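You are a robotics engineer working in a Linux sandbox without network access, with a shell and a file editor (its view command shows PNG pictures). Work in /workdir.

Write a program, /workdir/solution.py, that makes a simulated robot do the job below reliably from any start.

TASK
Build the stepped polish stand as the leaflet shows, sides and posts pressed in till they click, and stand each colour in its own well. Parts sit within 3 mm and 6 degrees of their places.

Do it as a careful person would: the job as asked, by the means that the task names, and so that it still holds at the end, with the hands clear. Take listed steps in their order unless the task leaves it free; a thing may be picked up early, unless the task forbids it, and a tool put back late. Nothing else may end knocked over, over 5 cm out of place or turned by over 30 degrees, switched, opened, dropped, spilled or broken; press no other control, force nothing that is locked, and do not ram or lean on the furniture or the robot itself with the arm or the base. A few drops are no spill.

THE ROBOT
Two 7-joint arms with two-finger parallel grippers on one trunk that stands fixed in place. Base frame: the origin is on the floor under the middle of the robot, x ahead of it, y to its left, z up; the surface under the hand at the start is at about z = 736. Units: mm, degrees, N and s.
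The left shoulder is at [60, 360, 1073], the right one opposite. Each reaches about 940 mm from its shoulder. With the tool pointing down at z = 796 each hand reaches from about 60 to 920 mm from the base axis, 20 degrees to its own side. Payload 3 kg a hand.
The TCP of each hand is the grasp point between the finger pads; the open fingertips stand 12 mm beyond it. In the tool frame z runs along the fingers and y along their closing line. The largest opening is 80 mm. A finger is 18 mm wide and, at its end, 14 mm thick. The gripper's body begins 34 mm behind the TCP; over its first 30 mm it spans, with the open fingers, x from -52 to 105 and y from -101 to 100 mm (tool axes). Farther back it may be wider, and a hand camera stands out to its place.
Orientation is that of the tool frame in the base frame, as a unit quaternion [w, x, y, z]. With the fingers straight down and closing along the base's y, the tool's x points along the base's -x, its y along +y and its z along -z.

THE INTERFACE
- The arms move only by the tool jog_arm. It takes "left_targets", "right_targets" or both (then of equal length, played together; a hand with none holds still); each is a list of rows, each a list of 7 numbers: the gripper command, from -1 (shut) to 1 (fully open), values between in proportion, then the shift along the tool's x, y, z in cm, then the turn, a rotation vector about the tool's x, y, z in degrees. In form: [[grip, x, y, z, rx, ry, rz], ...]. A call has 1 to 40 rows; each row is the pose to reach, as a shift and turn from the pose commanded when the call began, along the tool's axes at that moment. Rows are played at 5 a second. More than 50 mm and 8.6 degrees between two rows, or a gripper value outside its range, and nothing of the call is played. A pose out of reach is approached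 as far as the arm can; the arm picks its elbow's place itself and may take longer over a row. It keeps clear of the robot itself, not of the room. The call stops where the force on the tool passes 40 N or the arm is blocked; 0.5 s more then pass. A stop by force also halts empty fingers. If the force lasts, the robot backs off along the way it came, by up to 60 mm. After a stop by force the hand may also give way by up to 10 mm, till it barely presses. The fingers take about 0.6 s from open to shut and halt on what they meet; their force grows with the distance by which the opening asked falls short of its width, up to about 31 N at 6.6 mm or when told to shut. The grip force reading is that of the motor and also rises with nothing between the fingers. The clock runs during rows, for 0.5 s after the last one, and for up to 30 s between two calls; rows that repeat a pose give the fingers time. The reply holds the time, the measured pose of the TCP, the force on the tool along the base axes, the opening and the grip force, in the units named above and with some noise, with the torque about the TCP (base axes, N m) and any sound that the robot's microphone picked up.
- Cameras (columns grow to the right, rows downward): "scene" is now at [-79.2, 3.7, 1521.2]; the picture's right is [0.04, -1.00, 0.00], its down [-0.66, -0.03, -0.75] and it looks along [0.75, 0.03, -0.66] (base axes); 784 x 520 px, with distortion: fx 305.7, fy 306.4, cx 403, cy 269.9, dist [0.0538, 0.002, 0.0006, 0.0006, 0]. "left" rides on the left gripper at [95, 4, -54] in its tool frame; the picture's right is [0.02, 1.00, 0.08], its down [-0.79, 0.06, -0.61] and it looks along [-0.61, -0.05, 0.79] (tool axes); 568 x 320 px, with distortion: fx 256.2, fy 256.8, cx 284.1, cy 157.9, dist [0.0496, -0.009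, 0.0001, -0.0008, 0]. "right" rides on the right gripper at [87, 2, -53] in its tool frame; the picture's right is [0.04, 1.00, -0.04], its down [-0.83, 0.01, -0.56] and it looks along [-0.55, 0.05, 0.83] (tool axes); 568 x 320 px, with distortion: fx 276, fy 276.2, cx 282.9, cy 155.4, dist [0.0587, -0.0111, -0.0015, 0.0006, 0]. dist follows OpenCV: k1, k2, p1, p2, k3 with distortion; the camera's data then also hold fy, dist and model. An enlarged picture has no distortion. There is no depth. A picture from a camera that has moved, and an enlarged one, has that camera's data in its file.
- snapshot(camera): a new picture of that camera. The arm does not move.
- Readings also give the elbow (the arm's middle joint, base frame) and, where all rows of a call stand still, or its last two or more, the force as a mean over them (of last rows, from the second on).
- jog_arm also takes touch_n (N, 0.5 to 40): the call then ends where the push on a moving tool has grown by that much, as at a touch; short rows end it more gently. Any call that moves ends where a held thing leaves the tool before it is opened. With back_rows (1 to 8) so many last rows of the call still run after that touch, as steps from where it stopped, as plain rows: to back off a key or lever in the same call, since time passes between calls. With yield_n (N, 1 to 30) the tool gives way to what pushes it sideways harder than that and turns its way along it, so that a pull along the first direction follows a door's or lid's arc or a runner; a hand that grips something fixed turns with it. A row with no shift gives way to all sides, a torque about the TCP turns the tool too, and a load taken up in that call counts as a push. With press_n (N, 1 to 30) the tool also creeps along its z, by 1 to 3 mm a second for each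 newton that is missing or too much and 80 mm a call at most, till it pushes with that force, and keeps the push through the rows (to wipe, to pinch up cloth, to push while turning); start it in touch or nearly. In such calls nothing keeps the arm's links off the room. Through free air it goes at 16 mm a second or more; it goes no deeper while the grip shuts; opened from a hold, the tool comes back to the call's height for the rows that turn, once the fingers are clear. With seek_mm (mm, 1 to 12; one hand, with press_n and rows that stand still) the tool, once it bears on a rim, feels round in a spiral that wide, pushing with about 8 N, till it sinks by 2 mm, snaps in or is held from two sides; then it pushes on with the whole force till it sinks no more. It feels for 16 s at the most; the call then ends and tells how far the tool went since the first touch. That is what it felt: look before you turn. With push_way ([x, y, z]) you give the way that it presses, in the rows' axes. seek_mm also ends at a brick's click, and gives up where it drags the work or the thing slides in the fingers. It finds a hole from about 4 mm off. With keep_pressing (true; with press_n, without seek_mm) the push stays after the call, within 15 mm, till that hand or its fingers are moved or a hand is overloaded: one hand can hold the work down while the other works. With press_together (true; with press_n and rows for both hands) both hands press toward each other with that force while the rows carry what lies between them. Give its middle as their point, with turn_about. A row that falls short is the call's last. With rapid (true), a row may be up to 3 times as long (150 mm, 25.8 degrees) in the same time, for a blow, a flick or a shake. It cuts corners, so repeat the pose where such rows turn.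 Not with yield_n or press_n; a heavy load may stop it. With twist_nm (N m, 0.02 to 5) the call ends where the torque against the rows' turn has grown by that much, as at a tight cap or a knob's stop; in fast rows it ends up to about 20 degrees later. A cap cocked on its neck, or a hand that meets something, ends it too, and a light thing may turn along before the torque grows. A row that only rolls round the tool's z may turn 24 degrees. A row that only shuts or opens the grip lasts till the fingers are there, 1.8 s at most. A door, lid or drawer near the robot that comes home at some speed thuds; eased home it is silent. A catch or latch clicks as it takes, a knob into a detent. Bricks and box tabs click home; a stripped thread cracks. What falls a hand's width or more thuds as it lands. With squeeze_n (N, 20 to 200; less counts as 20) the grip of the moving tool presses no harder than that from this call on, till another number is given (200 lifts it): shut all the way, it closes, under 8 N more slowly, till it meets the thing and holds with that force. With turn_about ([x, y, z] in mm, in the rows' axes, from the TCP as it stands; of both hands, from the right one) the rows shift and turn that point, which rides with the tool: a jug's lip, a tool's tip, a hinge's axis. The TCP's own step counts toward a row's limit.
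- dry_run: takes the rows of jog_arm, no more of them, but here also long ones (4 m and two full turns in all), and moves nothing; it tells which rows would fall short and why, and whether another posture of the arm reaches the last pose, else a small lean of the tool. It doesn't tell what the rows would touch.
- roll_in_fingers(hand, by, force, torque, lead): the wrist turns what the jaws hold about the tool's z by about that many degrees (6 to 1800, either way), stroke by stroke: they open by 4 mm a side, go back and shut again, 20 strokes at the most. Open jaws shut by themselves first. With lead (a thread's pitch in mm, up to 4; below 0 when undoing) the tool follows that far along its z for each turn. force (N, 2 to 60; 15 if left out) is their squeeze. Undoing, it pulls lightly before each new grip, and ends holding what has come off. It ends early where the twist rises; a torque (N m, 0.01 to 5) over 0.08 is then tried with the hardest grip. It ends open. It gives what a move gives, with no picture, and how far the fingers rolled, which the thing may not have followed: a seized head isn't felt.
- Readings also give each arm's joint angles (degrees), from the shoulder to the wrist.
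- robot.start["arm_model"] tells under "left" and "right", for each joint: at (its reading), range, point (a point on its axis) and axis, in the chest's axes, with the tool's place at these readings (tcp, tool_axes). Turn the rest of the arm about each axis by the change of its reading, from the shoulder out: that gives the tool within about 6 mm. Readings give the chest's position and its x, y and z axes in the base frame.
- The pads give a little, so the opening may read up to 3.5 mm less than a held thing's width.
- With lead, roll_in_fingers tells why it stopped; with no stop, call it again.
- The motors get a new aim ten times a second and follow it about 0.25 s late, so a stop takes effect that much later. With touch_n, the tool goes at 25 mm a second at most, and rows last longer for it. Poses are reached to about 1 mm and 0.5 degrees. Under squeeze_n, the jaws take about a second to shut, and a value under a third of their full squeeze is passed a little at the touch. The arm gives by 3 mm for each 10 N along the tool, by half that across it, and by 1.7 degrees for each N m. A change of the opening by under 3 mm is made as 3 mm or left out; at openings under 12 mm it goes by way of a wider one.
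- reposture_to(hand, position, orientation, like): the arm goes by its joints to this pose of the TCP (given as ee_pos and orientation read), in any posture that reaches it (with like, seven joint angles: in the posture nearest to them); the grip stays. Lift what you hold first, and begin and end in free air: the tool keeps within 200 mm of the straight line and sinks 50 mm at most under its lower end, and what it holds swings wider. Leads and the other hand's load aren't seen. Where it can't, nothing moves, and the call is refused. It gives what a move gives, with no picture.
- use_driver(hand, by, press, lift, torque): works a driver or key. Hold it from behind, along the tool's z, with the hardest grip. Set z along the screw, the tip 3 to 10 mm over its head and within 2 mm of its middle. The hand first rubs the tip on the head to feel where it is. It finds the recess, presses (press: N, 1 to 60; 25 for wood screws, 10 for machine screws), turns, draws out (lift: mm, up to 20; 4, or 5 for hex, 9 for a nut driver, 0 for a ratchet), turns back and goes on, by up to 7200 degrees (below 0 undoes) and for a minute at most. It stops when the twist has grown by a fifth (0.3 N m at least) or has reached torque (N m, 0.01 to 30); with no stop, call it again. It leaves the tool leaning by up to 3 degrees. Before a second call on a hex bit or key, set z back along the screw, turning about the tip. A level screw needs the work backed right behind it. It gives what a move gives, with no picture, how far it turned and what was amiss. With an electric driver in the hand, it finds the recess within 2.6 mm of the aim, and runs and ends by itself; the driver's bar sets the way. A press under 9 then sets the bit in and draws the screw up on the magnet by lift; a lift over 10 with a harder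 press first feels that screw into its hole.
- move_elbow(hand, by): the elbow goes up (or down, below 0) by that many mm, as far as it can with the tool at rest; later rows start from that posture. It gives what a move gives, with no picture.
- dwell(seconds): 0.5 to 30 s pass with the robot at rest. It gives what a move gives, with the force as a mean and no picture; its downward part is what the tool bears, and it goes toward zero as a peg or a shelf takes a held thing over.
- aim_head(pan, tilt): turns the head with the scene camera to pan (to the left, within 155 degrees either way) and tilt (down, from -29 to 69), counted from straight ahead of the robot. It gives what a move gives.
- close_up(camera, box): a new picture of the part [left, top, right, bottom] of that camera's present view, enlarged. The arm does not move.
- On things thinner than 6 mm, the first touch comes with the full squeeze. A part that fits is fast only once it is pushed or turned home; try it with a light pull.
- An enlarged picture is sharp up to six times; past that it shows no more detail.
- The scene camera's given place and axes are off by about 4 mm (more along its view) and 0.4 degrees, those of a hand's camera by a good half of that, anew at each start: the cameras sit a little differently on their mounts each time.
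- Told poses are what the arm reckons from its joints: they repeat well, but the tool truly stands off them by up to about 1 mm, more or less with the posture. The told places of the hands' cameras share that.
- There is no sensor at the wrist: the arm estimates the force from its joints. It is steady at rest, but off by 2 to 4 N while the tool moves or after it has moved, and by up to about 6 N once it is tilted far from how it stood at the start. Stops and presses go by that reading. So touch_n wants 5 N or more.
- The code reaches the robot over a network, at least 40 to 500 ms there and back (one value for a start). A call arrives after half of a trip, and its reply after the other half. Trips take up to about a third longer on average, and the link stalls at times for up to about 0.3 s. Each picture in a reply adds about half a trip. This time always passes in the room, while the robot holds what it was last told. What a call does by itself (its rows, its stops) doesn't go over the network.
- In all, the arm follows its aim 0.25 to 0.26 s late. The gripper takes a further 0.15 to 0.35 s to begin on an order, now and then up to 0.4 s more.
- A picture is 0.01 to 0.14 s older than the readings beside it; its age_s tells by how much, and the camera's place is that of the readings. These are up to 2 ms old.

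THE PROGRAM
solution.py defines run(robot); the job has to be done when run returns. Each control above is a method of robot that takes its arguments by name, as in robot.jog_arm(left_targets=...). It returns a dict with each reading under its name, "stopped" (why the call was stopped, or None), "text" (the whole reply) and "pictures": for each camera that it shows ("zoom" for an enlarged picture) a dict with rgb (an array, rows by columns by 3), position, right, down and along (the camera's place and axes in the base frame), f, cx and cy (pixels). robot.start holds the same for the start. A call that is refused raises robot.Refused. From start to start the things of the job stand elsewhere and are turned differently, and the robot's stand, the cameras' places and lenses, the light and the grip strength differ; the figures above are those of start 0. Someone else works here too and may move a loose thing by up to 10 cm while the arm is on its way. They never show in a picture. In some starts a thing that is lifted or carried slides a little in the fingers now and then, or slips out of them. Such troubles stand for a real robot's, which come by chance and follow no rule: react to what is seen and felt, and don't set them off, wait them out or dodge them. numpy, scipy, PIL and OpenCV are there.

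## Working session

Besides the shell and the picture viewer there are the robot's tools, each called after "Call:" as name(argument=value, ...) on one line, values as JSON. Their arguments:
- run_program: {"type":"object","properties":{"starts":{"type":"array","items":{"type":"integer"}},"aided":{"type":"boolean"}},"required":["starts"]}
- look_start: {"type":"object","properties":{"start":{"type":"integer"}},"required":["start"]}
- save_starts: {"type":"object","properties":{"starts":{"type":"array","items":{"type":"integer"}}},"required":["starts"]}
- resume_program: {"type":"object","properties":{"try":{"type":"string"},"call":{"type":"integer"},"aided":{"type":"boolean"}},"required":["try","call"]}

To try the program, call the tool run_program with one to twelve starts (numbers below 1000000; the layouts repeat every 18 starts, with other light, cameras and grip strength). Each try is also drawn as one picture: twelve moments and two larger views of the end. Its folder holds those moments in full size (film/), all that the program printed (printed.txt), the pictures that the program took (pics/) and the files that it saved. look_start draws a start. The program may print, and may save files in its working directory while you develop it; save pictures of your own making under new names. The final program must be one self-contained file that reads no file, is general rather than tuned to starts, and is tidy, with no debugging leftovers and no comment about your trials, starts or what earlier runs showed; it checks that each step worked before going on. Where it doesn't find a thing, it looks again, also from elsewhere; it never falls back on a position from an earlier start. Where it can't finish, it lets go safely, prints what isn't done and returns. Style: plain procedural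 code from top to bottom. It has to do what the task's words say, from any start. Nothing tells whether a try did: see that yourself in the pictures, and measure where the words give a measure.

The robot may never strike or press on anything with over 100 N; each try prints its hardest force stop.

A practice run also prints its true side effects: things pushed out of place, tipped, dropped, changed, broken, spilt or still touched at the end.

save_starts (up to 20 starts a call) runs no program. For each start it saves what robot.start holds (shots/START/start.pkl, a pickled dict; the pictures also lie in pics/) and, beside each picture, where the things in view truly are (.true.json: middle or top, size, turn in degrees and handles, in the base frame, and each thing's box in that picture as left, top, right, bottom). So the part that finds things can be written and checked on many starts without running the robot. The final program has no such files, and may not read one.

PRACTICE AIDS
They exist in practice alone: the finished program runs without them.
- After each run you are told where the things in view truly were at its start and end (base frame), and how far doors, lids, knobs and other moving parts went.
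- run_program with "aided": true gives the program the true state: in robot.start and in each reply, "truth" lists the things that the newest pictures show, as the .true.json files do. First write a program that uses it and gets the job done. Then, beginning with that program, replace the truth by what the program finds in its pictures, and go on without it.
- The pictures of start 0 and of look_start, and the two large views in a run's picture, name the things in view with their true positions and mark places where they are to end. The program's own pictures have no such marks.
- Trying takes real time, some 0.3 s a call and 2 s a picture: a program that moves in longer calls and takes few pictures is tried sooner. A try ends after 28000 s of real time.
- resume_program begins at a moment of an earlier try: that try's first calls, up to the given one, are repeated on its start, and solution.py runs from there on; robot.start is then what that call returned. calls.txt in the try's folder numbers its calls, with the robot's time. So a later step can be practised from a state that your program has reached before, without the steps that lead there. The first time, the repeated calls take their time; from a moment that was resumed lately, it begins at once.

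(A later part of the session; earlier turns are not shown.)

Call:
run_program(starts=[307,309,313,316,318,322,306,314,315,319,311,323])

```text
start 307: the program ran to its end; ended at 1112 s after 566 calls; force stops 0; side effects: none; picture: runs/034_start307/film.png
truly, at the start (base frame, mm): header sign middle [869.0, 101.0, 779.0], turned 78.0 degrees; bottle ledge middle [652.0, 158.0, 760.0], turned 88.0 degrees; green tester bottle middle [625.0, -265.0, 790.0], turned -153.0 degrees; beige tester bottle middle [625.0, -418.0, 790.0], turned 72.0 degrees; pink tester bottle middle [643.0, -311.0, 790.0], turned -8.0 degrees; red tester bottle middle [614.0, -488.0, 790.0], turned 142.0 degrees; bottle ledge middle [722.0, 119.0, 760.0], turned 77.0 degrees; blue tester bottle middle [593.0, -387.0, 790.0], turned 17.0 degrees; teal tester bottle middle [537.0, -387.0, 790.0], turned -123.0 degrees; black tester bottle middle [550.0, -482.0, 790.0], turned -150.0 degrees; orange tester bottle middle [537.0, -347.0, 790.0], turned -27.0 degrees; bottle ledge middle [791.0, 123.0, 760.0], turned 73.0 degrees; purple tester bottle middle [633.0, -360.0, 790.0], turned 11.0 degrees; white tester bottle middle [596.0, -319.0, 790.0], turned -103.0 degrees; brown tester bottle middle [563.0, -257.0, 790.0], turned 176.0 degrees; yellow tester bottle middle [528.0, -443.0, 790.0], turned 26.0 degrees
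truly, at the end (base frame, mm): header sign middle [792.0, -151.0, 949.0], turned 77.0 degrees; bottle ledge middle [664.0, -122.0, 793.0], turned 77.0 degrees; green tester bottle middle [677.0, -62.0, 827.0], turned 114.0 degrees; beige tester bottle middle [668.0, -102.0, 827.0], turned 114.0 degrees; pink tester bottle middle [659.0, -141.0, 827.0], turned -56.0 degrees; red tester bottle middle [651.0, -181.0, 827.0], turned 111.0 degrees; bottle ledge middle [708.0, -132.0, 822.0], turned 77.0 degrees; blue tester bottle middle [722.0, -72.0, 856.0], turned -165.0 degrees; teal tester bottle middle [713.0, -112.0, 856.0], turned 163.0 degrees; black tester bottle middle [703.0, -152.0, 856.0], turned 165.0 degrees; orange tester bottle middle [695.0, -191.0, 856.0], turned -86.0 degrees; bottle ledge middle [753.0, -143.0, 851.0], turned 77.0 degrees; purple tester bottle middle [767.0, -83.0, 885.0], turned -164.0 degrees; white tester bottle middle [757.0, -123.0, 885.0], turned 105.0 degrees; brown tester bottle middle [749.0, -163.0, 885.0], turned -170.0 degrees; yellow tester bottle middle [740.0, -201.0, 885.0], turned -62.0 degrees

start 309: the program ran to its end; ended at 963 s after 576 calls; force stops 0; side effects: none; picture: runs/034_start309/film.png
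truly, at the start (base frame, mm): header sign middle [814.0, 322.0, 780.0], turned 93.0 degrees; bottle ledge middle [576.0, 316.0, 760.0], turned 94.0 degrees; white tester bottle middle [707.0, -314.0, 791.0], turned -57.0 degrees; beige tester bottle middle [708.0, -114.0, 791.0], turned -177.0 degrees; pink tester bottle middle [593.0, -327.0, 791.0], turned -27.0 degrees; red tester bottle middle [599.0, -213.0, 791.0], turned 81.0 degrees; bottle ledge middle [646.0, 308.0, 760.0], turned 96.0 degrees; black tester bottle middle [589.0, -277.0, 791.0], turned -72.0 degrees; blue tester bottle middle [582.0, -118.0, 791.0], turned -139.0 degrees; teal tester bottle middle [659.0, -172.0, 791.0], turned -171.0 degrees; orange tester bottle middle [733.0, -261.0, 791.0], turned -164.0 degrees; bottle ledge middle [744.0, 293.0, 760.0], turned 77.0 degrees; purple tester bottle middle [704.0, -211.0, 791.0], turned -113.0 degrees; yellow tester bottle middle [675.0, -273.0, 791.0], turned 51.0 degrees; brown tester bottle middle [660.0, -335.0, 791.0], turned -4.0 degrees; green tester bottle middle [669.0, -131.0, 791.0], turned 178.0 degrees
truly, at the end (base frame, mm): header sign middle [808.0, 52.0, 955.0], turned 94.0 degrees; bottle ledge middle [768.0, 49.0, 854.0], turned -86.0 degrees; white tester bottle middle [671.0, 106.0, 829.0], turned -161.0 degrees; beige tester bottle middle [673.0, 63.0, 829.0], turned 106.0 degrees; pink tester bottle middle [676.0, 22.0, 829.0], turned -80.0 degrees; red tester bottle middle [678.0, -19.0, 829.0], turned 37.0 degrees; bottle ledge middle [721.0, 46.0, 824.0], turned 94.0 degrees; black tester bottle middle [717.0, 109.0, 859.0], turned 169.0 degrees; blue tester bottle middle [720.0, 67.0, 859.0], turned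 -109.0 degrees; teal tester bottle middle [723.0, 26.0, 859.0], turned 130.0 degrees; orange tester bottle middle [725.0, -16.0, 859.0], turned 152.0 degrees; bottle ledge middle [674.0, 43.0, 794.0], turned 93.0 degrees; purple tester bottle middle [764.0, 112.0, 889.0], turned 102.0 degrees; yellow tester bottle middle [767.0, 71.0, 889.0], turned -37.0 degrees; brown tester bottle middle [769.0, 29.0, 889.0], turned -73.0 degrees; green tester bottle middle [772.0, -13.0, 889.0], turned -128.0 degrees
Setback: the ledge does not lie as expected

start 313: the program ran to its end; ended at 992 s after 583 calls; force stops 0; side effects: none; picture: runs/034_start313/film.png
truly, at the start (base frame, mm): header sign middle [745.0, 444.0, 775.0], turned 102.0 degrees; bottle ledge middle [534.0, 386.0, 756.0], turned 107.0 degrees; purple tester bottle middle [678.0, 16.0, 786.0], turned -62.0 degrees; beige tester bottle middle [760.0, -124.0, 786.0], turned 55.0 degrees; pink tester bottle middle [763.0, -188.0, 786.0], turned -13.0 degrees; red tester bottle middle [620.0, -122.0, 786.0], turned -148.0 degrees; bottle ledge middle [600.0, 425.0, 756.0], turned -75.0 degrees; black tester bottle middle [724.0, 4.0, 786.0], turned 105.0 degrees; orange tester bottle middle [673.0, -72.0, 786.0], turned -101.0 degrees; blue tester bottle middle [702.0, -113.0, 786.0], turned 172.0 degrees; green tester bottle middle [628.0, -57.0, 786.0], turned 178.0 degrees; bottle ledge middle [681.0, 404.0, 756.0], turned 107.0 degrees; white tester bottle middle [603.0, -14.0, 786.0], turned -102.0 degrees; yellow tester bottle middle [685.0, -181.0, 786.0], turned -2.0 degrees; brown tester bottle middle [650.0, -221.0, 786.0], turned 12.0 degrees; teal tester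 bottle middle [716.0, -40.0, 786.0], turned 163.0 degrees
truly, at the end (base frame, mm): header sign middle [781.0, 186.0, 944.0], turned 102.0 degrees; bottle ledge middle [742.0, 177.0, 847.0], turned 102.0 degrees; purple tester bottle middle [642.0, 217.0, 823.0], turned -150.0 degrees; beige tester bottle middle [650.0, 178.0, 823.0], turned 109.0 degrees; pink tester bottle middle [658.0, 139.0, 823.0], turned -44.0 degrees; red tester bottle middle [667.0, 99.0, 823.0], turned 172.0 degrees; bottle ledge middle [654.0, 158.0, 789.0], turned -78.0 degrees; black tester bottle middle [685.0, 226.0, 852.0], turned 104.0 degrees; orange tester bottle middle [694.0, 187.0, 852.0], turned -38.0 degrees; blue tester bottle middle [703.0, 149.0, 852.0], turned 127.0 degrees; green tester bottle middle [710.0, 109.0, 852.0], turned 48.0 degrees; bottle ledge middle [698.0, 167.0, 818.0], turned 102.0 degrees; white tester bottle middle [730.0, 236.0, 880.0], turned -95.0 degrees; yellow tester bottle middle [738.0, 197.0, 880.0], turned -106.0 degrees; brown tester bottle middle [747.0, 158.0, 880.0], turned -55.0 degrees; teal tester bottle middle [755.0, 118.0, 880.0], turned -164.0 degrees

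start 316: the program ran to its end; ended at 1346 s after 696 calls; force stops 0; side effects: none; picture: runs/034_start316/film.png
truly, at the start (base frame, mm): header sign middle [782.0, 460.0, 775.0], turned 103.0 degrees; bottle ledge middle [547.0, 429.0, 755.0], turned 96.0 degrees; blue tester bottle middle [760.0, -47.0, 785.0], turned -80.0 degrees; beige tester bottle middle [763.0, -164.0, 785.0], turned -88.0 degrees; pink tester bottle middle [676.0, -195.0, 785.0], turned 111.0 degrees; red tester bottle middle [646.0, -77.0, 785.0], turned 75.0 degrees; bottle ledge middle [630.0, 443.0, 755.0], turned 106.0 degrees; black tester bottle middle [775.0, -99.0, 785.0], turned 87.0 degrees; white tester bottle middle [643.0, 6.0, 785.0], turned -115.0 degrees; orange tester bottle middle [725.0, -145.0, 785.0], turned -97.0 degrees; teal tester bottle middle [677.0, -131.0, 785.0], turned -148.0 degrees; bottle ledge middle [702.0, 458.0, 755.0], turned 110.0 degrees; yellow tester bottle middle [813.0, -152.0, 785.0], turned 31.0 degrees; purple tester bottle middle [710.0, -63.0, 785.0], turned 115.0 degrees; brown tester bottle middle [782.0, 26.0, 785.0], turned -19.0 degrees; green tester bottle middle [723.0, 19.0, 785.0], turned -173.0 degrees
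truly, at the end (base frame, mm): header sign middle [823.0, 195.0, 948.0], turned 103.0 degrees; bottle ledge middle [784.0, 185.0, 848.0], turned -76.0 degrees; blue tester bottle middle [680.0, 224.0, 823.0], turned -32.0 degrees; beige tester bottle middle [689.0, 184.0, 823.0], turned -128.0 degrees; pink tester bottle middle [699.0, 144.0, 823.0], turned 67.0 degrees; red tester bottle middle [709.0, 104.0, 823.0], turned 49.0 degrees; bottle ledge middle [694.0, 164.0, 789.0], turned 103.0 degrees; black tester bottle middle [725.0, 235.0, 853.0], turned 144.0 degrees; white tester bottle middle [735.0, 195.0, 853.0], turned -83.0 degrees; orange tester bottle middle [744.0, 155.0, 853.0], turned -6.0 degrees; teal tester bottle middle [753.0, 114.0, 853.0], turned -69.0 degrees; bottle ledge middle [739.0, 175.0, 818.0], turned 103.0 degrees; yellow tester bottle middle [770.0, 245.0, 883.0], turned 110.0 degrees; purple tester bottle middle [779.0, 205.0, 883.0], turned 147.0 degrees; brown tester bottle middle [789.0, 165.0, 883.0], turned -28.0 degrees; green tester bottle middle [799.0, 125.0, 883.0], turned 127.0 degrees

start 318: the program ran to its end; ended at 1149 s after 555 calls; force stops 0; side effects: none; picture: runs/034_start318/film.png
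truly, at the start (base frame, mm): header sign middle [833.0, 170.0, 779.0], turned 77.0 degrees; bottle ledge middle [645.0, 208.0, 761.0], turned 75.0 degrees; purple tester bottle middle [617.0, -416.0, 790.0], turned 49.0 degrees; beige tester bottle middle [658.0, -427.0, 790.0], turned 2.0 degrees; pink tester bottle middle [657.0, -362.0, 790.0], turned -139.0 degrees; red tester bottle middle [591.0, -215.0, 790.0], turned 15.0 degrees; bottle ledge middle [725.0, 178.0, 761.0], turned 77.0 degrees; black tester bottle middle [651.0, -206.0, 790.0], turned -112.0 degrees; orange tester bottle middle [573.0, -339.0, 790.0], turned -162.0 degrees; blue tester bottle middle [582.0, -271.0, 790.0], turned 11.0 degrees; green tester bottle middle [705.0, -235.0, 790.0], turned 55.0 degrees; bottle ledge middle [798.0, 186.0, 761.0], turned 75.0 degrees; white tester bottle middle [636.0, -286.0, 790.0], turned 146.0 degrees; yellow tester bottle middle [541.0, -395.0, 790.0], turned 95.0 degrees; brown tester bottle middle [630.0, -330.0, 790.0], turned 53.0 degrees; teal tester bottle middle [678.0, -280.0, 790.0], turned -57.0 degrees
truly, at the end (base frame, mm): header sign middle [804.0, -86.0, 944.0], turned 82.0 degrees; bottle ledge middle [679.0, -68.0, 793.0], turned 82.0 degrees; purple tester bottle middle [687.0, -9.0, 826.0], turned -92.0 degrees; beige tester bottle middle [681.0, -48.0, 826.0], turned -54.0 degrees; pink tester bottle middle [676.0, -88.0, 826.0], turned -120.0 degrees; red tester bottle middle [671.0, -127.0, 826.0], turned -29.0 degrees; bottle ledge middle [722.0, -74.0, 821.0], turned 82.0 degrees; black tester bottle middle [731.0, -16.0, 854.0], turned 160.0 degrees; orange tester bottle middle [725.0, -55.0, 854.0], turned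 125.0 degrees; blue tester bottle middle [720.0, -95.0, 854.0], turned -77.0 degrees; green tester bottle middle [715.0, -133.0, 854.0], turned -6.0 degrees; bottle ledge middle [766.0, -81.0, 849.0], turned 82.0 degrees; white tester bottle middle [774.0, -22.0, 882.0], turned -17.0 degrees; yellow tester bottle middle [769.0, -61.0, 882.0], turned 35.0 degrees; brown tester bottle middle [763.0, -100.0, 882.0], turned -98.0 degrees; teal tester bottle middle [758.0, -139.0, 882.0], turned -162.0 degrees

start 322: the program ran to its end; ended at 1178 s after 609 calls; force stops 0; side effects: none; picture: runs/034_start322/film.png
truly, at the start (base frame, mm): header sign middle [857.0, 264.0, 774.0], turned 88.0 degrees; bottle ledge middle [648.0, 258.0, 754.0], turned 92.0 degrees; purple tester bottle middle [710.0, -213.0, 785.0], turned -14.0 degrees; beige tester bottle middle [649.0, -176.0, 785.0], turned -159.0 degrees; pink tester bottle middle [722.0, -309.0, 785.0], turned 114.0 degrees; red tester bottle middle [732.0, -147.0, 785.0], turned -161.0 degrees; bottle ledge middle [719.0, 259.0, 754.0], turned 89.0 degrees; black tester bottle middle [600.0, -202.0, 785.0], turned 74.0 degrees; orange tester bottle middle [588.0, -272.0, 785.0], turned -51.0 degrees; blue tester bottle middle [715.0, -368.0, 785.0], turned 129.0 degrees; green tester bottle middle [603.0, -363.0, 785.0], turned -7.0 degrees; bottle ledge middle [780.0, 267.0, 754.0], turned 88.0 degrees; white tester bottle middle [592.0, -148.0, 785.0], turned -91.0 degrees; yellow tester bottle middle [641.0, -339.0, 785.0], turned 173.0 degrees; brown tester bottle middle [650.0, -233.0, 785.0], turned 25.0 degrees; teal tester bottle middle [643.0, -295.0, 785.0], turned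 140.0 degrees
truly, at the end (base frame, mm): header sign middle [826.0, -1.0, 946.0], turned 88.0 degrees; bottle ledge middle [694.0, 4.0, 788.0], turned 88.0 degrees; purple tester bottle middle [697.0, 67.0, 822.0], turned -149.0 degrees; beige tester bottle middle [695.0, 25.0, 822.0], turned 128.0 degrees; pink tester bottle middle [694.0, -16.0, 822.0], turned 121.0 degrees; red tester bottle middle [692.0, -57.0, 822.0], turned -176.0 degrees; bottle ledge middle [739.0, 2.0, 817.0], turned 88.0 degrees; black tester bottle middle [742.0, 64.0, 852.0], turned 107.0 degrees; orange tester bottle middle [740.0, 24.0, 852.0], turned -167.0 degrees; blue tester bottle middle [739.0, -18.0, 852.0], turned 55.0 degrees; green tester bottle middle [737.0, -59.0, 852.0], turned -40.0 degrees; bottle ledge middle [786.0, 1.0, 847.0], turned 88.0 degrees; white tester bottle middle [788.0, 63.0, 881.0], turned 2.0 degrees; yellow tester bottle middle [787.0, 22.0, 881.0], turned 65.0 degrees; brown tester bottle middle [785.0, -20.0, 881.0], turned 45.0 degrees; teal tester bottle middle [784.0, -60.0, 881.0], turned 67.0 degrees

start 306: the program ran to its end; ended at 1172 s after 574 calls; force stops 0; side effects: none; picture: runs/034_start306/film.png
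truly, at the start (base frame, mm): header sign middle [829.0, 291.0, 768.0], turned 92.0 degrees; bottle ledge middle [613.0, 293.0, 750.0], turned 83.0 degrees; black tester bottle middle [692.0, -127.0, 779.0], turned 102.0 degrees; beige tester bottle middle [729.0, -305.0, 779.0], turned -9.0 degrees; pink tester bottle middle [607.0, -124.0, 779.0], turned -77.0 degrees; red tester bottle middle [729.0, -114.0, 779.0], turned 50.0 degrees; bottle ledge middle [692.0, 281.0, 750.0], turned 90.0 degrees; teal tester bottle middle [671.0, -259.0, 779.0], turned -120.0 degrees; yellow tester bottle middle [676.0, -311.0, 779.0], turned -32.0 degrees; blue tester bottle middle [638.0, -289.0, 779.0], turned 62.0 degrees; purple tester bottle middle [733.0, -254.0, 779.0], turned 60.0 degrees; bottle ledge middle [768.0, 280.0, 750.0], turned 97.0 degrees; green tester bottle middle [723.0, -176.0, 779.0], turned 109.0 degrees; white tester bottle middle [634.0, -240.0, 779.0], turned -39.0 degrees; brown tester bottle middle [676.0, -172.0, 779.0], turned -115.0 degrees; orange tester bottle middle [638.0, -194.0, 779.0], turned 77.0 degrees
truly, at the end (base frame, mm): header sign middle [819.0, 40.0, 931.0], turned 92.0 degrees; bottle ledge middle [694.0, 34.0, 781.0], turned 92.0 degrees; black tester bottle middle [692.0, 93.0, 814.0], turned 55.0 degrees; beige tester bottle middle [693.0, 54.0, 814.0], turned -19.0 degrees; pink tester bottle middle [695.0, 16.0, 814.0], turned -136.0 degrees; red tester bottle middle [696.0, -24.0, 814.0], turned 38.0 degrees; bottle ledge middle [738.0, 35.0, 809.0], turned 92.0 degrees; teal tester bottle middle [736.0, 94.0, 842.0], turned 167.0 degrees; yellow tester bottle middle [737.0, 55.0, 842.0], turned -108.0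 degrees; blue tester bottle middle [739.0, 16.0, 842.0], turned 21.0 degrees; purple tester bottle middle [740.0, -23.0, 842.0], turned 139.0 degrees; bottle ledge middle [782.0, 37.0, 837.0], turned 92.0 degrees; green tester bottle middle [780.0, 96.0, 870.0], turned -25.0 degrees; white tester bottle middle [781.0, 56.0, 870.0], turned 0.0 degrees; brown tester bottle middle [784.0, 18.0, 870.0], turned 111.0 degrees; orange tester bottle middle [785.0, -21.0, 870.0], turned -118.0 degrees
Setback: a bottle is no longer where it was

start 314: the program ran to its end; ended at 1896 s after 832 calls; force stops 0; side effects: polish teal bottle broken; picture: runs/034_start314/film.png
truly, at the start (base frame, mm): header sign middle [586.0, 645.0, 768.0], turned 121.0 degrees; bottle ledge middle [417.0, 528.0, 749.0], turned -59.0 degrees; green tester bottle middle [708.0, 253.0, 778.0], turned 165.0 degrees; beige tester bottle middle [772.0, 149.0, 778.0], turned -25.0 degrees; pink tester bottle middle [786.0, 96.0, 778.0], turned 164.0 degrees; red tester bottle middle [658.0, 163.0, 778.0], turned 25.0 degrees; bottle ledge middle [473.0, 571.0, 749.0], turned 118.0 degrees; blue tester bottle middle [699.0, 45.0, 778.0], turned -51.0 degrees; teal tester bottle middle [602.0, 184.0, 778.0], turned -100.0 degrees; black tester bottle middle [662.0, 96.0, 778.0], turned -167.0 degrees; orange tester bottle middle [741.0, 39.0, 778.0], turned 62.0 degrees; bottle ledge middle [523.0, 620.0, 749.0], turned 127.0 degrees; purple tester bottle middle [623.0, 121.0, 778.0], turned 136.0 degrees; white tester bottle middle [702.0, 108.0, 778.0], turned 176.0 degrees; brown tester bottle middle [639.0, 210.0, 778.0], turned 153.0 degrees; yellow tester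 bottle middle [745.0, 193.0, 778.0], turned 162.0 degrees
truly, at the end (base frame, mm): header sign middle [699.0, 420.0, 931.0], turned 121.0 degrees; bottle ledge middle [629.0, 379.0, 809.0], turned -59.0 degrees; green tester bottle middle [708.0, 253.0, 778.0], turned 165.0 degrees; beige tester bottle middle [772.0, 149.0, 778.0], turned -25.0 degrees; pink tester bottle middle [786.0, 96.0, 778.0], turned 164.0 degrees; red tester bottle middle [658.0, 163.0, 778.0], turned 25.0 degrees; bottle ledge middle [592.0, 356.0, 781.0], turned 121.0 degrees; blue tester bottle middle [599.0, 429.0, 841.0], turned -9.0 degrees; teal tester bottle middle [16103.0, 22184.0, -60040.0], turned 105.0 degrees; black tester bottle middle [662.0, 96.0, 778.0], turned -167.0 degrees; orange tester bottle middle [741.0, 39.0, 778.0], turned 62.0 degrees; bottle ledge middle [667.0, 400.0, 837.0], turned 121.0 degrees; purple tester bottle middle [636.0, 451.0, 869.0], turned 139.0 degrees; white tester bottle middle [657.0, 417.0, 869.0], turned -171.0 degrees; brown tester bottle middle [676.0, 384.0, 869.0], turned -28.0 degrees; yellow tester bottle middle [697.0, 351.0, 869.0], turned 170.0 degrees
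Setback: the side is not in the fingers
Setback: the ledge does not lie as expected
Setback: the bottle is not in the fingers
Setback: the left arm fell short
Setback: the left arm fell short
Setback: the left arm fell short
Setback: the left arm fell short
Setback: the left arm fell short
Setback: the left arm fell short
Setback: the left arm fell short
Setback: the left arm fell short
Setback: the left arm fell short
Setback: the left arm fell short
Setback: the left arm fell short
Setback: the left arm fell short
Setback: the left arm fell short
Setback: the left arm fell short
Setback: the left arm fell short
Setback: the left arm fell short
Setback: the left arm fell short
Setback: the left arm fell short
Not done: the bottle 2 of the middle ledge
Not done: the bottle 3 of the middle ledge
Not done: the bottle 4 of the middle ledge
Not done: the bottle 1 of the bottom ledge
Not done: the bottle 2 of the bottom ledge
Not done: the bottle 3 of the bottom ledge
Not done: the bottle 4 of the bottom ledge

start 315: the program ran to its end; ended at 1178 s after 645 calls; force stops 0; side effects: none; picture: runs/034_start315/film.png
truly, at the start (base frame, mm): header sign middle [853.0, 164.0, 780.0], turned 83.0 degrees; bottle ledge middle [621.0, 203.0, 761.0], turned 82.0 degrees; black tester bottle middle [599.0, -441.0, 791.0], turned -31.0 degrees; beige tester bottle middle [621.0, -376.0, 791.0], turned -20.0 degrees; pink tester bottle middle [581.0, -282.0, 791.0], turned 78.0 degrees; red tester bottle middle [647.0, -442.0, 791.0], turned -87.0 degrees; bottle ledge middle [688.0, 177.0, 761.0], turned 73.0 degrees; teal tester bottle middle [556.0, -225.0, 791.0], turned -125.0 degrees; yellow tester bottle middle [693.0, -233.0, 791.0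], turned 66.0 degrees; blue tester bottle middle [633.0, -295.0, 791.0], turned -99.0 degrees; purple tester bottle middle [621.0, -251.0, 791.0], turned -129.0 degrees; bottle ledge middle [792.0, 175.0, 761.0], turned 85.0 degrees; green tester bottle middle [673.0, -277.0, 791.0], turned 76.0 degrees; white tester bottle middle [660.0, -358.0, 791.0], turned -125.0 degrees; brown tester bottle middle [567.0, -406.0, 791.0], turned -175.0 degrees; orange tester bottle middle [566.0, -343.0, 791.0], turned 109.0 degrees
truly, at the end (base frame, mm): header sign middle [799.0, -90.0, 948.0], turned 83.0 degrees; bottle ledge middle [671.0, -74.0, 794.0], turned 83.0 degrees; black tester bottle middle [679.0, -14.0, 828.0], turned -93.0 degrees; beige tester bottle middle [673.0, -54.0, 828.0], turned 7.0 degrees; pink tester bottle middle [670.0, -95.0, 828.0], turned 3.0 degrees; red tester bottle middle [665.0, -134.0, 828.0], turned -115.0 degrees; bottle ledge middle [761.0, -85.0, 852.0], turned 83.0 degrees; teal tester bottle middle [722.0, -20.0, 856.0], turned -80.0 degrees; yellow tester bottle middle [717.0, -61.0, 856.0], turned -25.0 degrees; blue tester bottle middle [712.0, -100.0, 856.0], turned 124.0 degrees; purple tester bottle middle [708.0, -140.0, 856.0], turned 141.0 degrees; bottle ledge middle [715.0, -80.0, 823.0], turned 83.0 degrees; green tester bottle middle [767.0, -25.0, 885.0], turned -47.0 degrees; white tester bottle middle [763.0, -65.0, 885.0], turned 76.0 degrees; brown tester bottle middle [759.0, -105.0, 885.0], turned 139.0 degrees; orange tester bottle middle [754.0, -145.0, 885.0], turned 50.0 degrees
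Setback: the ledge is not in the fingers
Setback: the ledge does not lie as expected

start 319: the program ran to its end; ended at 1287 s after 699 calls; force stops 0; side effects: none; picture: runs/034_start319/film.png
truly, at the start (base frame, mm): header sign middle [850.0, 135.0, 774.0], turned 86.0 degrees; bottle ledge middle [649.0, 149.0, 755.0], turned 77.0 degrees; black tester bottle middle [673.0, -321.0, 785.0], turned 125.0 degrees; beige tester bottle middle [644.0, -392.0, 785.0], turned 28.0 degrees; pink tester bottle middle [613.0, -244.0, 785.0], turned 109.0 degrees; red tester bottle middle [567.0, -239.0, 785.0], turned 58.0 degrees; bottle ledge middle [715.0, 142.0, 755.0], turned 81.0 degrees; white tester bottle middle [660.0, -258.0, 785.0], turned 69.0 degrees; orange tester bottle middle [597.0, -374.0, 785.0], turned 81.0 degrees; blue tester bottle middle [559.0, -330.0, 785.0], turned -126.0 degrees; teal tester bottle middle [522.0, -386.0, 785.0], turned -35.0 degrees; bottle ledge middle [778.0, 132.0, 755.0], turned 77.0 degrees; green tester bottle middle [586.0, -435.0, 785.0], turned -123.0 degrees; purple tester bottle middle [513.0, -426.0, 785.0], turned 89.0 degrees; brown tester bottle middle [620.0, -314.0, 785.0], turned 25.0 degrees; yellow tester bottle middle [647.0, -474.0, 785.0], turned 123.0 degrees
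truly, at the end (base frame, mm): header sign middle [801.0, -127.0, 943.0], turned 80.0 degrees; bottle ledge middle [762.0, -120.0, 846.0], turned 80.0 degrees; black tester bottle middle [684.0, -44.0, 822.0], turned 8.0 degrees; beige tester bottle middle [677.0, -84.0, 822.0], turned 63.0 degrees; pink tester bottle middle [670.0, -125.0, 822.0], turned -55.0 degrees; red tester bottle middle [662.0, -164.0, 822.0], turned -61.0 degrees; bottle ledge middle [717.0, -112.0, 817.0], turned 80.0 degrees; white tester bottle middle [728.0, -52.0, 851.0], turned -22.0 degrees; orange tester bottle middle [721.0, -92.0, 851.0], turned -56.0 degrees; blue tester bottle middle [715.0, -132.0, 851.0], turned 144.0 degrees; teal tester bottle middle [708.0, -172.0, 851.0], turned -125.0 degrees; bottle ledge middle [673.0, -104.0, 788.0], turned 80.0 degrees; green tester bottle middle [772.0, -60.0, 880.0], turned 139.0 degrees; purple tester bottle middle [766.0, -101.0, 880.0], turned 14.0 degrees; brown tester bottle middle [759.0, -140.0, 880.0], turned -168.0 degrees; yellow tester bottle middle [752.0, -180.0, 880.0], turned 55.0 degrees
Setback: the ledge does not lie as expected
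Setback: the ledge is not in the fingers
Setback: the ledge is not in the fingers

start 311: the program ran to its end; ended at 1515 s after 746 calls; force stops 0; side effects: none; picture: runs/034_start311/film.png
truly, at the start (base frame, mm): header sign middle [799.0, 323.0, 774.0], turned 86.0 degrees; bottle ledge middle [579.0, 306.0, 754.0], turned 101.0 degrees; green tester bottle middle [595.0, -230.0, 785.0], turned -64.0 degrees; beige tester bottle middle [587.0, -173.0, 785.0], turned 88.0 degrees; pink tester bottle middle [649.0, -289.0, 785.0], turned -100.0 degrees; red tester bottle middle [722.0, -218.0, 785.0], turned 62.0 degrees; bottle ledge middle [647.0, 311.0, 754.0], turned 101.0 degrees; blue tester bottle middle [597.0, -294.0, 785.0], turned 74.0 degrees; teal tester bottle middle [654.0, -247.0, 785.0], turned -134.0 degrees; black tester bottle middle [634.0, -180.0, 785.0], turned -149.0 degrees; orange tester bottle middle [717.0, -288.0, 785.0], turned 23.0 degrees; bottle ledge middle [745.0, 307.0, 754.0], turned 87.0 degrees; purple tester bottle middle [598.0, -97.0, 785.0], turned -5.0 degrees; white tester bottle middle [648.0, -95.0, 785.0], turned -6.0 degrees; brown tester bottle middle [718.0, -158.0, 785.0], turned -102.0 degrees; yellow tester bottle middle [730.0, -107.0, 785.0], turned 66.0 degrees
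truly, at the end (base frame, mm): header sign middle [807.0, 60.0, 945.0], turned 93.0 degrees; bottle ledge middle [722.0, 56.0, 817.0], turned 93.0 degrees; green tester bottle middle [672.0, 116.0, 822.0], turned -158.0 degrees; beige tester bottle middle [675.0, 75.0, 822.0], turned 14.0 degrees; pink tester bottle middle [677.0, 35.0, 822.0], turned -128.0 degrees; red tester bottle middle [679.0, -7.0, 822.0], turned 48.0 degrees; bottle ledge middle [768.0, 58.0, 847.0], turned -87.0 degrees; blue tester bottle middle [720.0, 117.0, 851.0], turned -4.0 degrees; teal tester bottle middle [721.0, 76.0, 851.0], turned 180.0 degrees; black tester bottle middle [723.0, 36.0, 851.0], turned -102.0 degrees; orange tester bottle middle [725.0, -6.0, 851.0], turned -52.0 degrees; bottle ledge middle [676.0, 55.0, 788.0], turned 93.0 degrees; purple tester bottle middle [765.0, 120.0, 881.0], turned 9.0 degrees; white tester bottle middle [767.0, 78.0, 881.0], turned 6.0 degrees; brown tester bottle middle [769.0, 38.0, 881.0], turned -74.0 degrees; yellow tester bottle middle [771.0, -3.0, 881.0], turned 20.0 degrees
Setback: the post does not lie as expected
Setback: the post does not lie as expected
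Setback: the post does not lie as expected
Setback: the post does not lie as expected
Setback: the post does not lie as expected
Setback: the post does not lie as expected
Setback: the post does not lie as expected
Setback: the post does not lie as expected
Setback: the left post does not look seated

start 323: the program ran to its end; ended at 1036 s after 633 calls; force stops 0; side effects: none; picture: runs/034_start323/film.png
truly, at the start (base frame, mm): header sign middle [766.0, 420.0, 774.0], turned 100.0 degrees; bottle ledge middle [541.0, 359.0, 754.0], turned 96.0 degrees; green tester bottle middle [756.0, -241.0, 785.0], turned -97.0 degrees; beige tester bottle middle [686.0, -98.0, 785.0], turned -118.0 degrees; pink tester bottle middle [755.0, -140.0, 785.0], turned 91.0 degrees; red tester bottle middle [605.0, -128.0, 785.0], turned -149.0 degrees; bottle ledge middle [605.0, 388.0, 754.0], turned 103.0 degrees; blue tester bottle middle [655.0, -56.0, 785.0], turned 163.0 degrees; teal tester bottle middle [632.0, -167.0, 785.0], turned 178.0 degrees; black tester bottle middle [624.0, -252.0, 785.0], turned -115.0 degrees; orange tester bottle middle [733.0, -98.0, 785.0], turned 74.0 degrees; bottle ledge middle [696.0, 401.0, 754.0], turned 108.0 degrees; purple tester bottle middle [686.0, -215.0, 785.0], turned -117.0 degrees; white tester bottle middle [612.0, -71.0, 785.0], turned 82.0 degrees; brown tester bottle middle [673.0, -170.0, 785.0], turned -108.0 degrees; yellow tester bottle middle [737.0, -54.0, 785.0], turned -78.0 degrees
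truly, at the end (base frame, mm): header sign middle [789.0, 151.0, 949.0], turned 100.0 degrees; bottle ledge middle [748.0, 144.0, 848.0], turned -80.0 degrees; green tester bottle middle [645.0, 190.0, 823.0], turned -156.0 degrees; beige tester bottle middle [651.0, 149.0, 823.0], turned 152.0 degrees; pink tester bottle middle [659.0, 108.0, 823.0], turned 98.0 degrees; red tester bottle middle [666.0, 66.0, 823.0], turned 167.0 degrees; bottle ledge middle [702.0, 136.0, 818.0], turned 100.0 degrees; blue tester bottle middle [691.0, 199.0, 853.0], turned -163.0 degrees; teal tester bottle middle [698.0, 157.0, 853.0], turned 75.0 degrees; black tester bottle middle [705.0, 115.0, 853.0], turned -160.0 degrees; orange tester bottle middle [713.0, 74.0, 853.0], turned 153.0 degrees; bottle ledge middle [655.0, 128.0, 788.0], turned 100.0 degrees; purple tester bottle middle [738.0, 206.0, 883.0], turned 138.0 degrees; white tester bottle middle [746.0, 165.0, 883.0], turned 112.0 degrees; brown tester bottle middle [752.0, 123.0, 883.0], turned 172.0 degrees; yellow tester bottle middle [759.0, 82.0, 883.0], turned -179.0 degrees
```

```bash
cd /workdir; ls runs/034_start314 runs/034_start314/film; ls runs/034_start314/pics | grep png | tr '\n' ' '; sed -n 1,5p runs/034_start314/calls.txt | cut -c1-200; grep -n -i -E "left the|stopp|thud|short" runs/034_start314/calls.txt | cut -c1-250 | head -30
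```

```text
runs/034_start314:
calls.txt
film
film.png
pics
printed.txt
solution.py

runs/034_start314/film:
00_0s.png
01_39s.png
02_129s.png
03_180s.png
04_303s.png
05_418s.png
06_670s.png
07_926s.png
08_1147s.png
09_1341s.png
10_1654s.png
11_1896s.png
000_left.png 000_right.png 000_scene.png 004_scene.png 005_zoom.png 006_zoom.png 009_left.png 012_left.png 016_right.png 019_right.png 022_zoom.png 023_zoom.png 024_zoom.png 026_left.png 029_left.png 033_right.png 036_right.png 039_zoom.png 043_left.png 054_left.png 055_zoom.png 075_left.png 078_left.png 092_zoom.png 093_zoom.png 094_zoom.png 097_left.png 099_left.png 103_right.png 105_right.png 110_left.png 118_left.png 119_zoom.png 135_left.png 138_left.png 149_left.png 150_zoom.png 166_left.png 170_left.png 180_left.png 181_zoom.png 194_left.png 197_left.png 207_left.png 208_zoom.png 223_left.png 225_zoom.png 226_zoom.png 227_zoom.png 231_left.png 242_zoom.png 243_zoom.png 244_zoom.png 248_left.png 257_left.png 258_zoom.png 270_left.png 273_left.png 276_zoom.png 277_zoom.png 278_zoom.png 281_left.png 283_left.png 287_right.png 289_right.png 294_left.png 303_left.png 304_zoom.png 318_left.png 321_left.png 330_left.png 331_zoom.png 344_left.png 348_left.png 357_left.png 358_zoom.png 368_left.png 371_left.png 380_left.png 381_zoom.png 392_left.png 396_left.png 405_left.png 406_zoom.png 418_left.png 422_left.png 428_left.png 429_zoom.png 440_left.png 443_left.png 453_left.png 454_zoom.png 467_left.png 470_left.png 480_zoom.png 481_zoom.png 482_zoom.png 484_left.png 486_left.png 489_right.png 491_right.png 495_left.png 497_left.png 499_left.png 503_zoom.png 504_zoom.png 505_zoom.png 507_left.png 509_left.png 512_right.png 515_right.png 518_left.png 520_left.png 522_left.png 526_zoom.png 527_zoom.png 528_zoom.png 530_left.png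 533_left.png 536_right.png 538_right.png 541_left.png 543_left.png 545_left.png 550_zoom.png 551_zoom.png 552_zoom.png 554_left.png 556_left.png 559_right.png 561_right.png 564_left.png 567_left.png 569_left.png 573_zoom.png 574_zoom.png 575_zoom.png 577_left.png 579_left.png 582_right.png 584_right.png 588_left.png 590_left.png 592_left.png 596_zoom.png 597_zoom.png 598_zoom.png 600_left.png 602_left.png 605_right.png 607_right.png 611_left.png 613_left.png 615_left.png 619_zoom.png 620_zoom.png 621_zoom.png 623_left.png 625_left.png 628_right.png 630_right.png 634_left.png 636_left.png 638_left.png 642_zoom.png 643_zoom.png 644_zoom.png 646_left.png 648_left.png 651_right.png 653_right.png 656_left.png 659_left.png 661_left.png 665_zoom.png 666_zoom.png 667_zoom.png 669_left.png 671_left.png 674_right.png 676_right.png 679_left.png 681_left.png 683_left.png 688_zoom.png 689_zoom.png 690_zoom.png 692_left.png 694_left.png 697_right.png 699_right.png 702_left.png 704_left.png 706_left.png 710_zoom.png 711_zoom.png 712_zoom.png 715_left.png 717_left.png 720_right.png 722_right.png 725_left.png 727_left.png 729_left.png 733_zoom.png 734_zoom.png 735_zoom.png 737_left.png 739_left.png 743_right.png 745_right.png 749_left.png 751_left.png 753_left.png 757_zoom.png 758_zoom.png 759_zoom.png 761_left.png 763_left.png 766_right.png 768_right.png 772_left.png 774_left.png 776_left.png 780_zoom.png 781_zoom.png 782_zoom.png 784_left.png 786_left.png 789_right.png 791_right.png 794_left.png 796_left.png 798_left.png 803_zoom.png 804_zoom.png 805_zoom.png 807_left.png 809_left.png 812_right.png 814_right.png 817_left.png 819_left.png 821_left.png 825_zoom.png 826_zoom.png 827_zoom.png 829_left.png 831_left.png 834_right.png 836_right.png 840_left.png 842_left.png 844_left.png 848_zoom.png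 849_zoom.png 850_zoom.png 852_left.png 854_left.png 857_right.png 859_right.png 862_left.png 864_left.png 866_left.png 870_zoom.png 871_zoom.png 872_zoom.png 874_left.png 876_left.png 880_right.png 882_right.png 885_left.png 887_left.png 889_left.png 1 2.6 s jog_arm
2 5.8 s jog_arm
3 5.8 s snapshot
4 6.5 s close_up
5 7.8 s close_up
```

View /workdir/runs/034_start314/film.png

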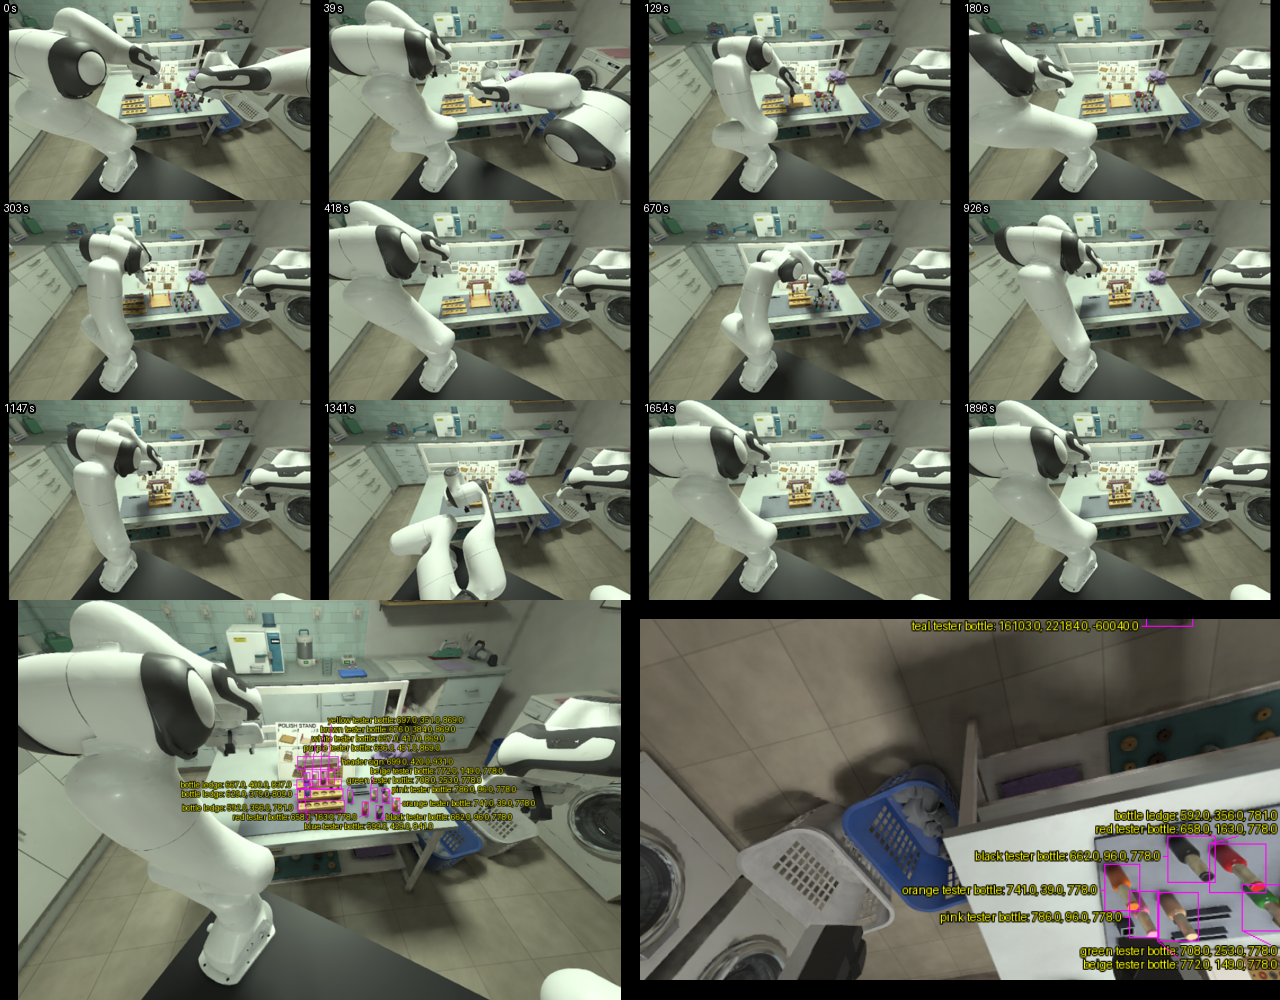

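```bash
cd /workdir/dev; cat mont.py; python3 - <<'E'
from PIL import Image
import numpy as np
d='/workdir/runs/034_start314/pics/'
ims=[Image.open(d+n+'.png').convert('RGB').resize((640,400)) for n in ('470_left','480_zoom','481_zoom','484_left','497_left','499_left')]
m=Image.new('RGB',(1280,1200))
for i,im in enumerate(ims): m.paste(im,((i%2)*640,(i//2)*400))
m.save('/tmp/m.png')
E
sed -n 425,475p ../runs/034_start314/calls.txt | tr '\n' ';'
```

```text
import sys
from PIL import Image, ImageDraw
def mont(files, cols, w, out='/tmp/m.png', labels=None):
    ims=[Image.open(f).convert('RGB') if isinstance(f,str) else Image.fromarray(f) for f in files]
    h=max(int(im.height*w/im.width) for im in ims)
    rows=(len(ims)+cols-1)//cols
    M=Image.new('RGB',(cols*w,rows*h))
    for i,im in enumerate(ims):
        im=im.resize((w,int(im.height*w/im.width)),Image.LANCZOS)
        lab=labels[i] if labels else (files[i].replace('runs/','').replace('/pics','')[-36:] if isinstance(files[i],str) else str(i))
        d=ImageDraw.Draw(im); d.rectangle([0,0,6*len(lab)+4,12],fill=(0,0,0)); d.text((2,0),lab,fill=(255,255,0))
        M.paste(im,((i%cols)*w,(i//cols)*h))
    M.save(out)
if __name__=='__main__':
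    mont(sys.argv[3:],int(sys.argv[1]),int(sys.argv[2]))
425 775.1 s dry_run;426 779.1 s jog_arm;427 779.2 s snapshot;428 780.2 s jog_arm;429 782.6 s jog_arm;430 783.4 s jog_arm;431 784.5 s jog_arm;432 786.3 s jog_arm;433 788.7 s jog_arm;434 790.3 s jog_arm;435 794.1 s jog_arm;436 794.1 s close_up;437 794.3 s close_up;438 794.4 s close_up;439 799.1 s jog_arm;440 799.1 s snapshot;441 803.5 s jog_arm;442 803.6 s snapshot;443 809.5 s jog_arm;444 813.2 s jog_arm;445 813.3 s snapshot;446 816.8 s jog_arm;447 816.8 s snapshot;448 832.8 s jog_arm;449 838.6 s jog_arm;450 838.7 s snapshot;451 841.1 s jog_arm;452 841.2 s snapshot;453 843.0 s jog_arm;454 843.0 s snapshot;455 848.3 s jog_arm;456 852.3 s jog_arm;457 855.9 s reposture_to;458 856.0 s close_up;459 856.1 s close_up;460 856.2 s close_up;461 860.8 s jog_arm;462 860.9 s snapshot;463 865.3 s jog_arm;464 865.4 s snapshot;465 871.2 s jog_arm;466 875.0 s jog_arm;467 875.1 s snapshot;468 878.5 s jog_arm;469 878.6 s snapshot;470 894.8 s jog_arm;471 900.6 s jog_arm;472 900.6 s snapshot;473 903.2 s jog_arm;474 903.3 s snapshot;475 905.0 s jog_arm;
```

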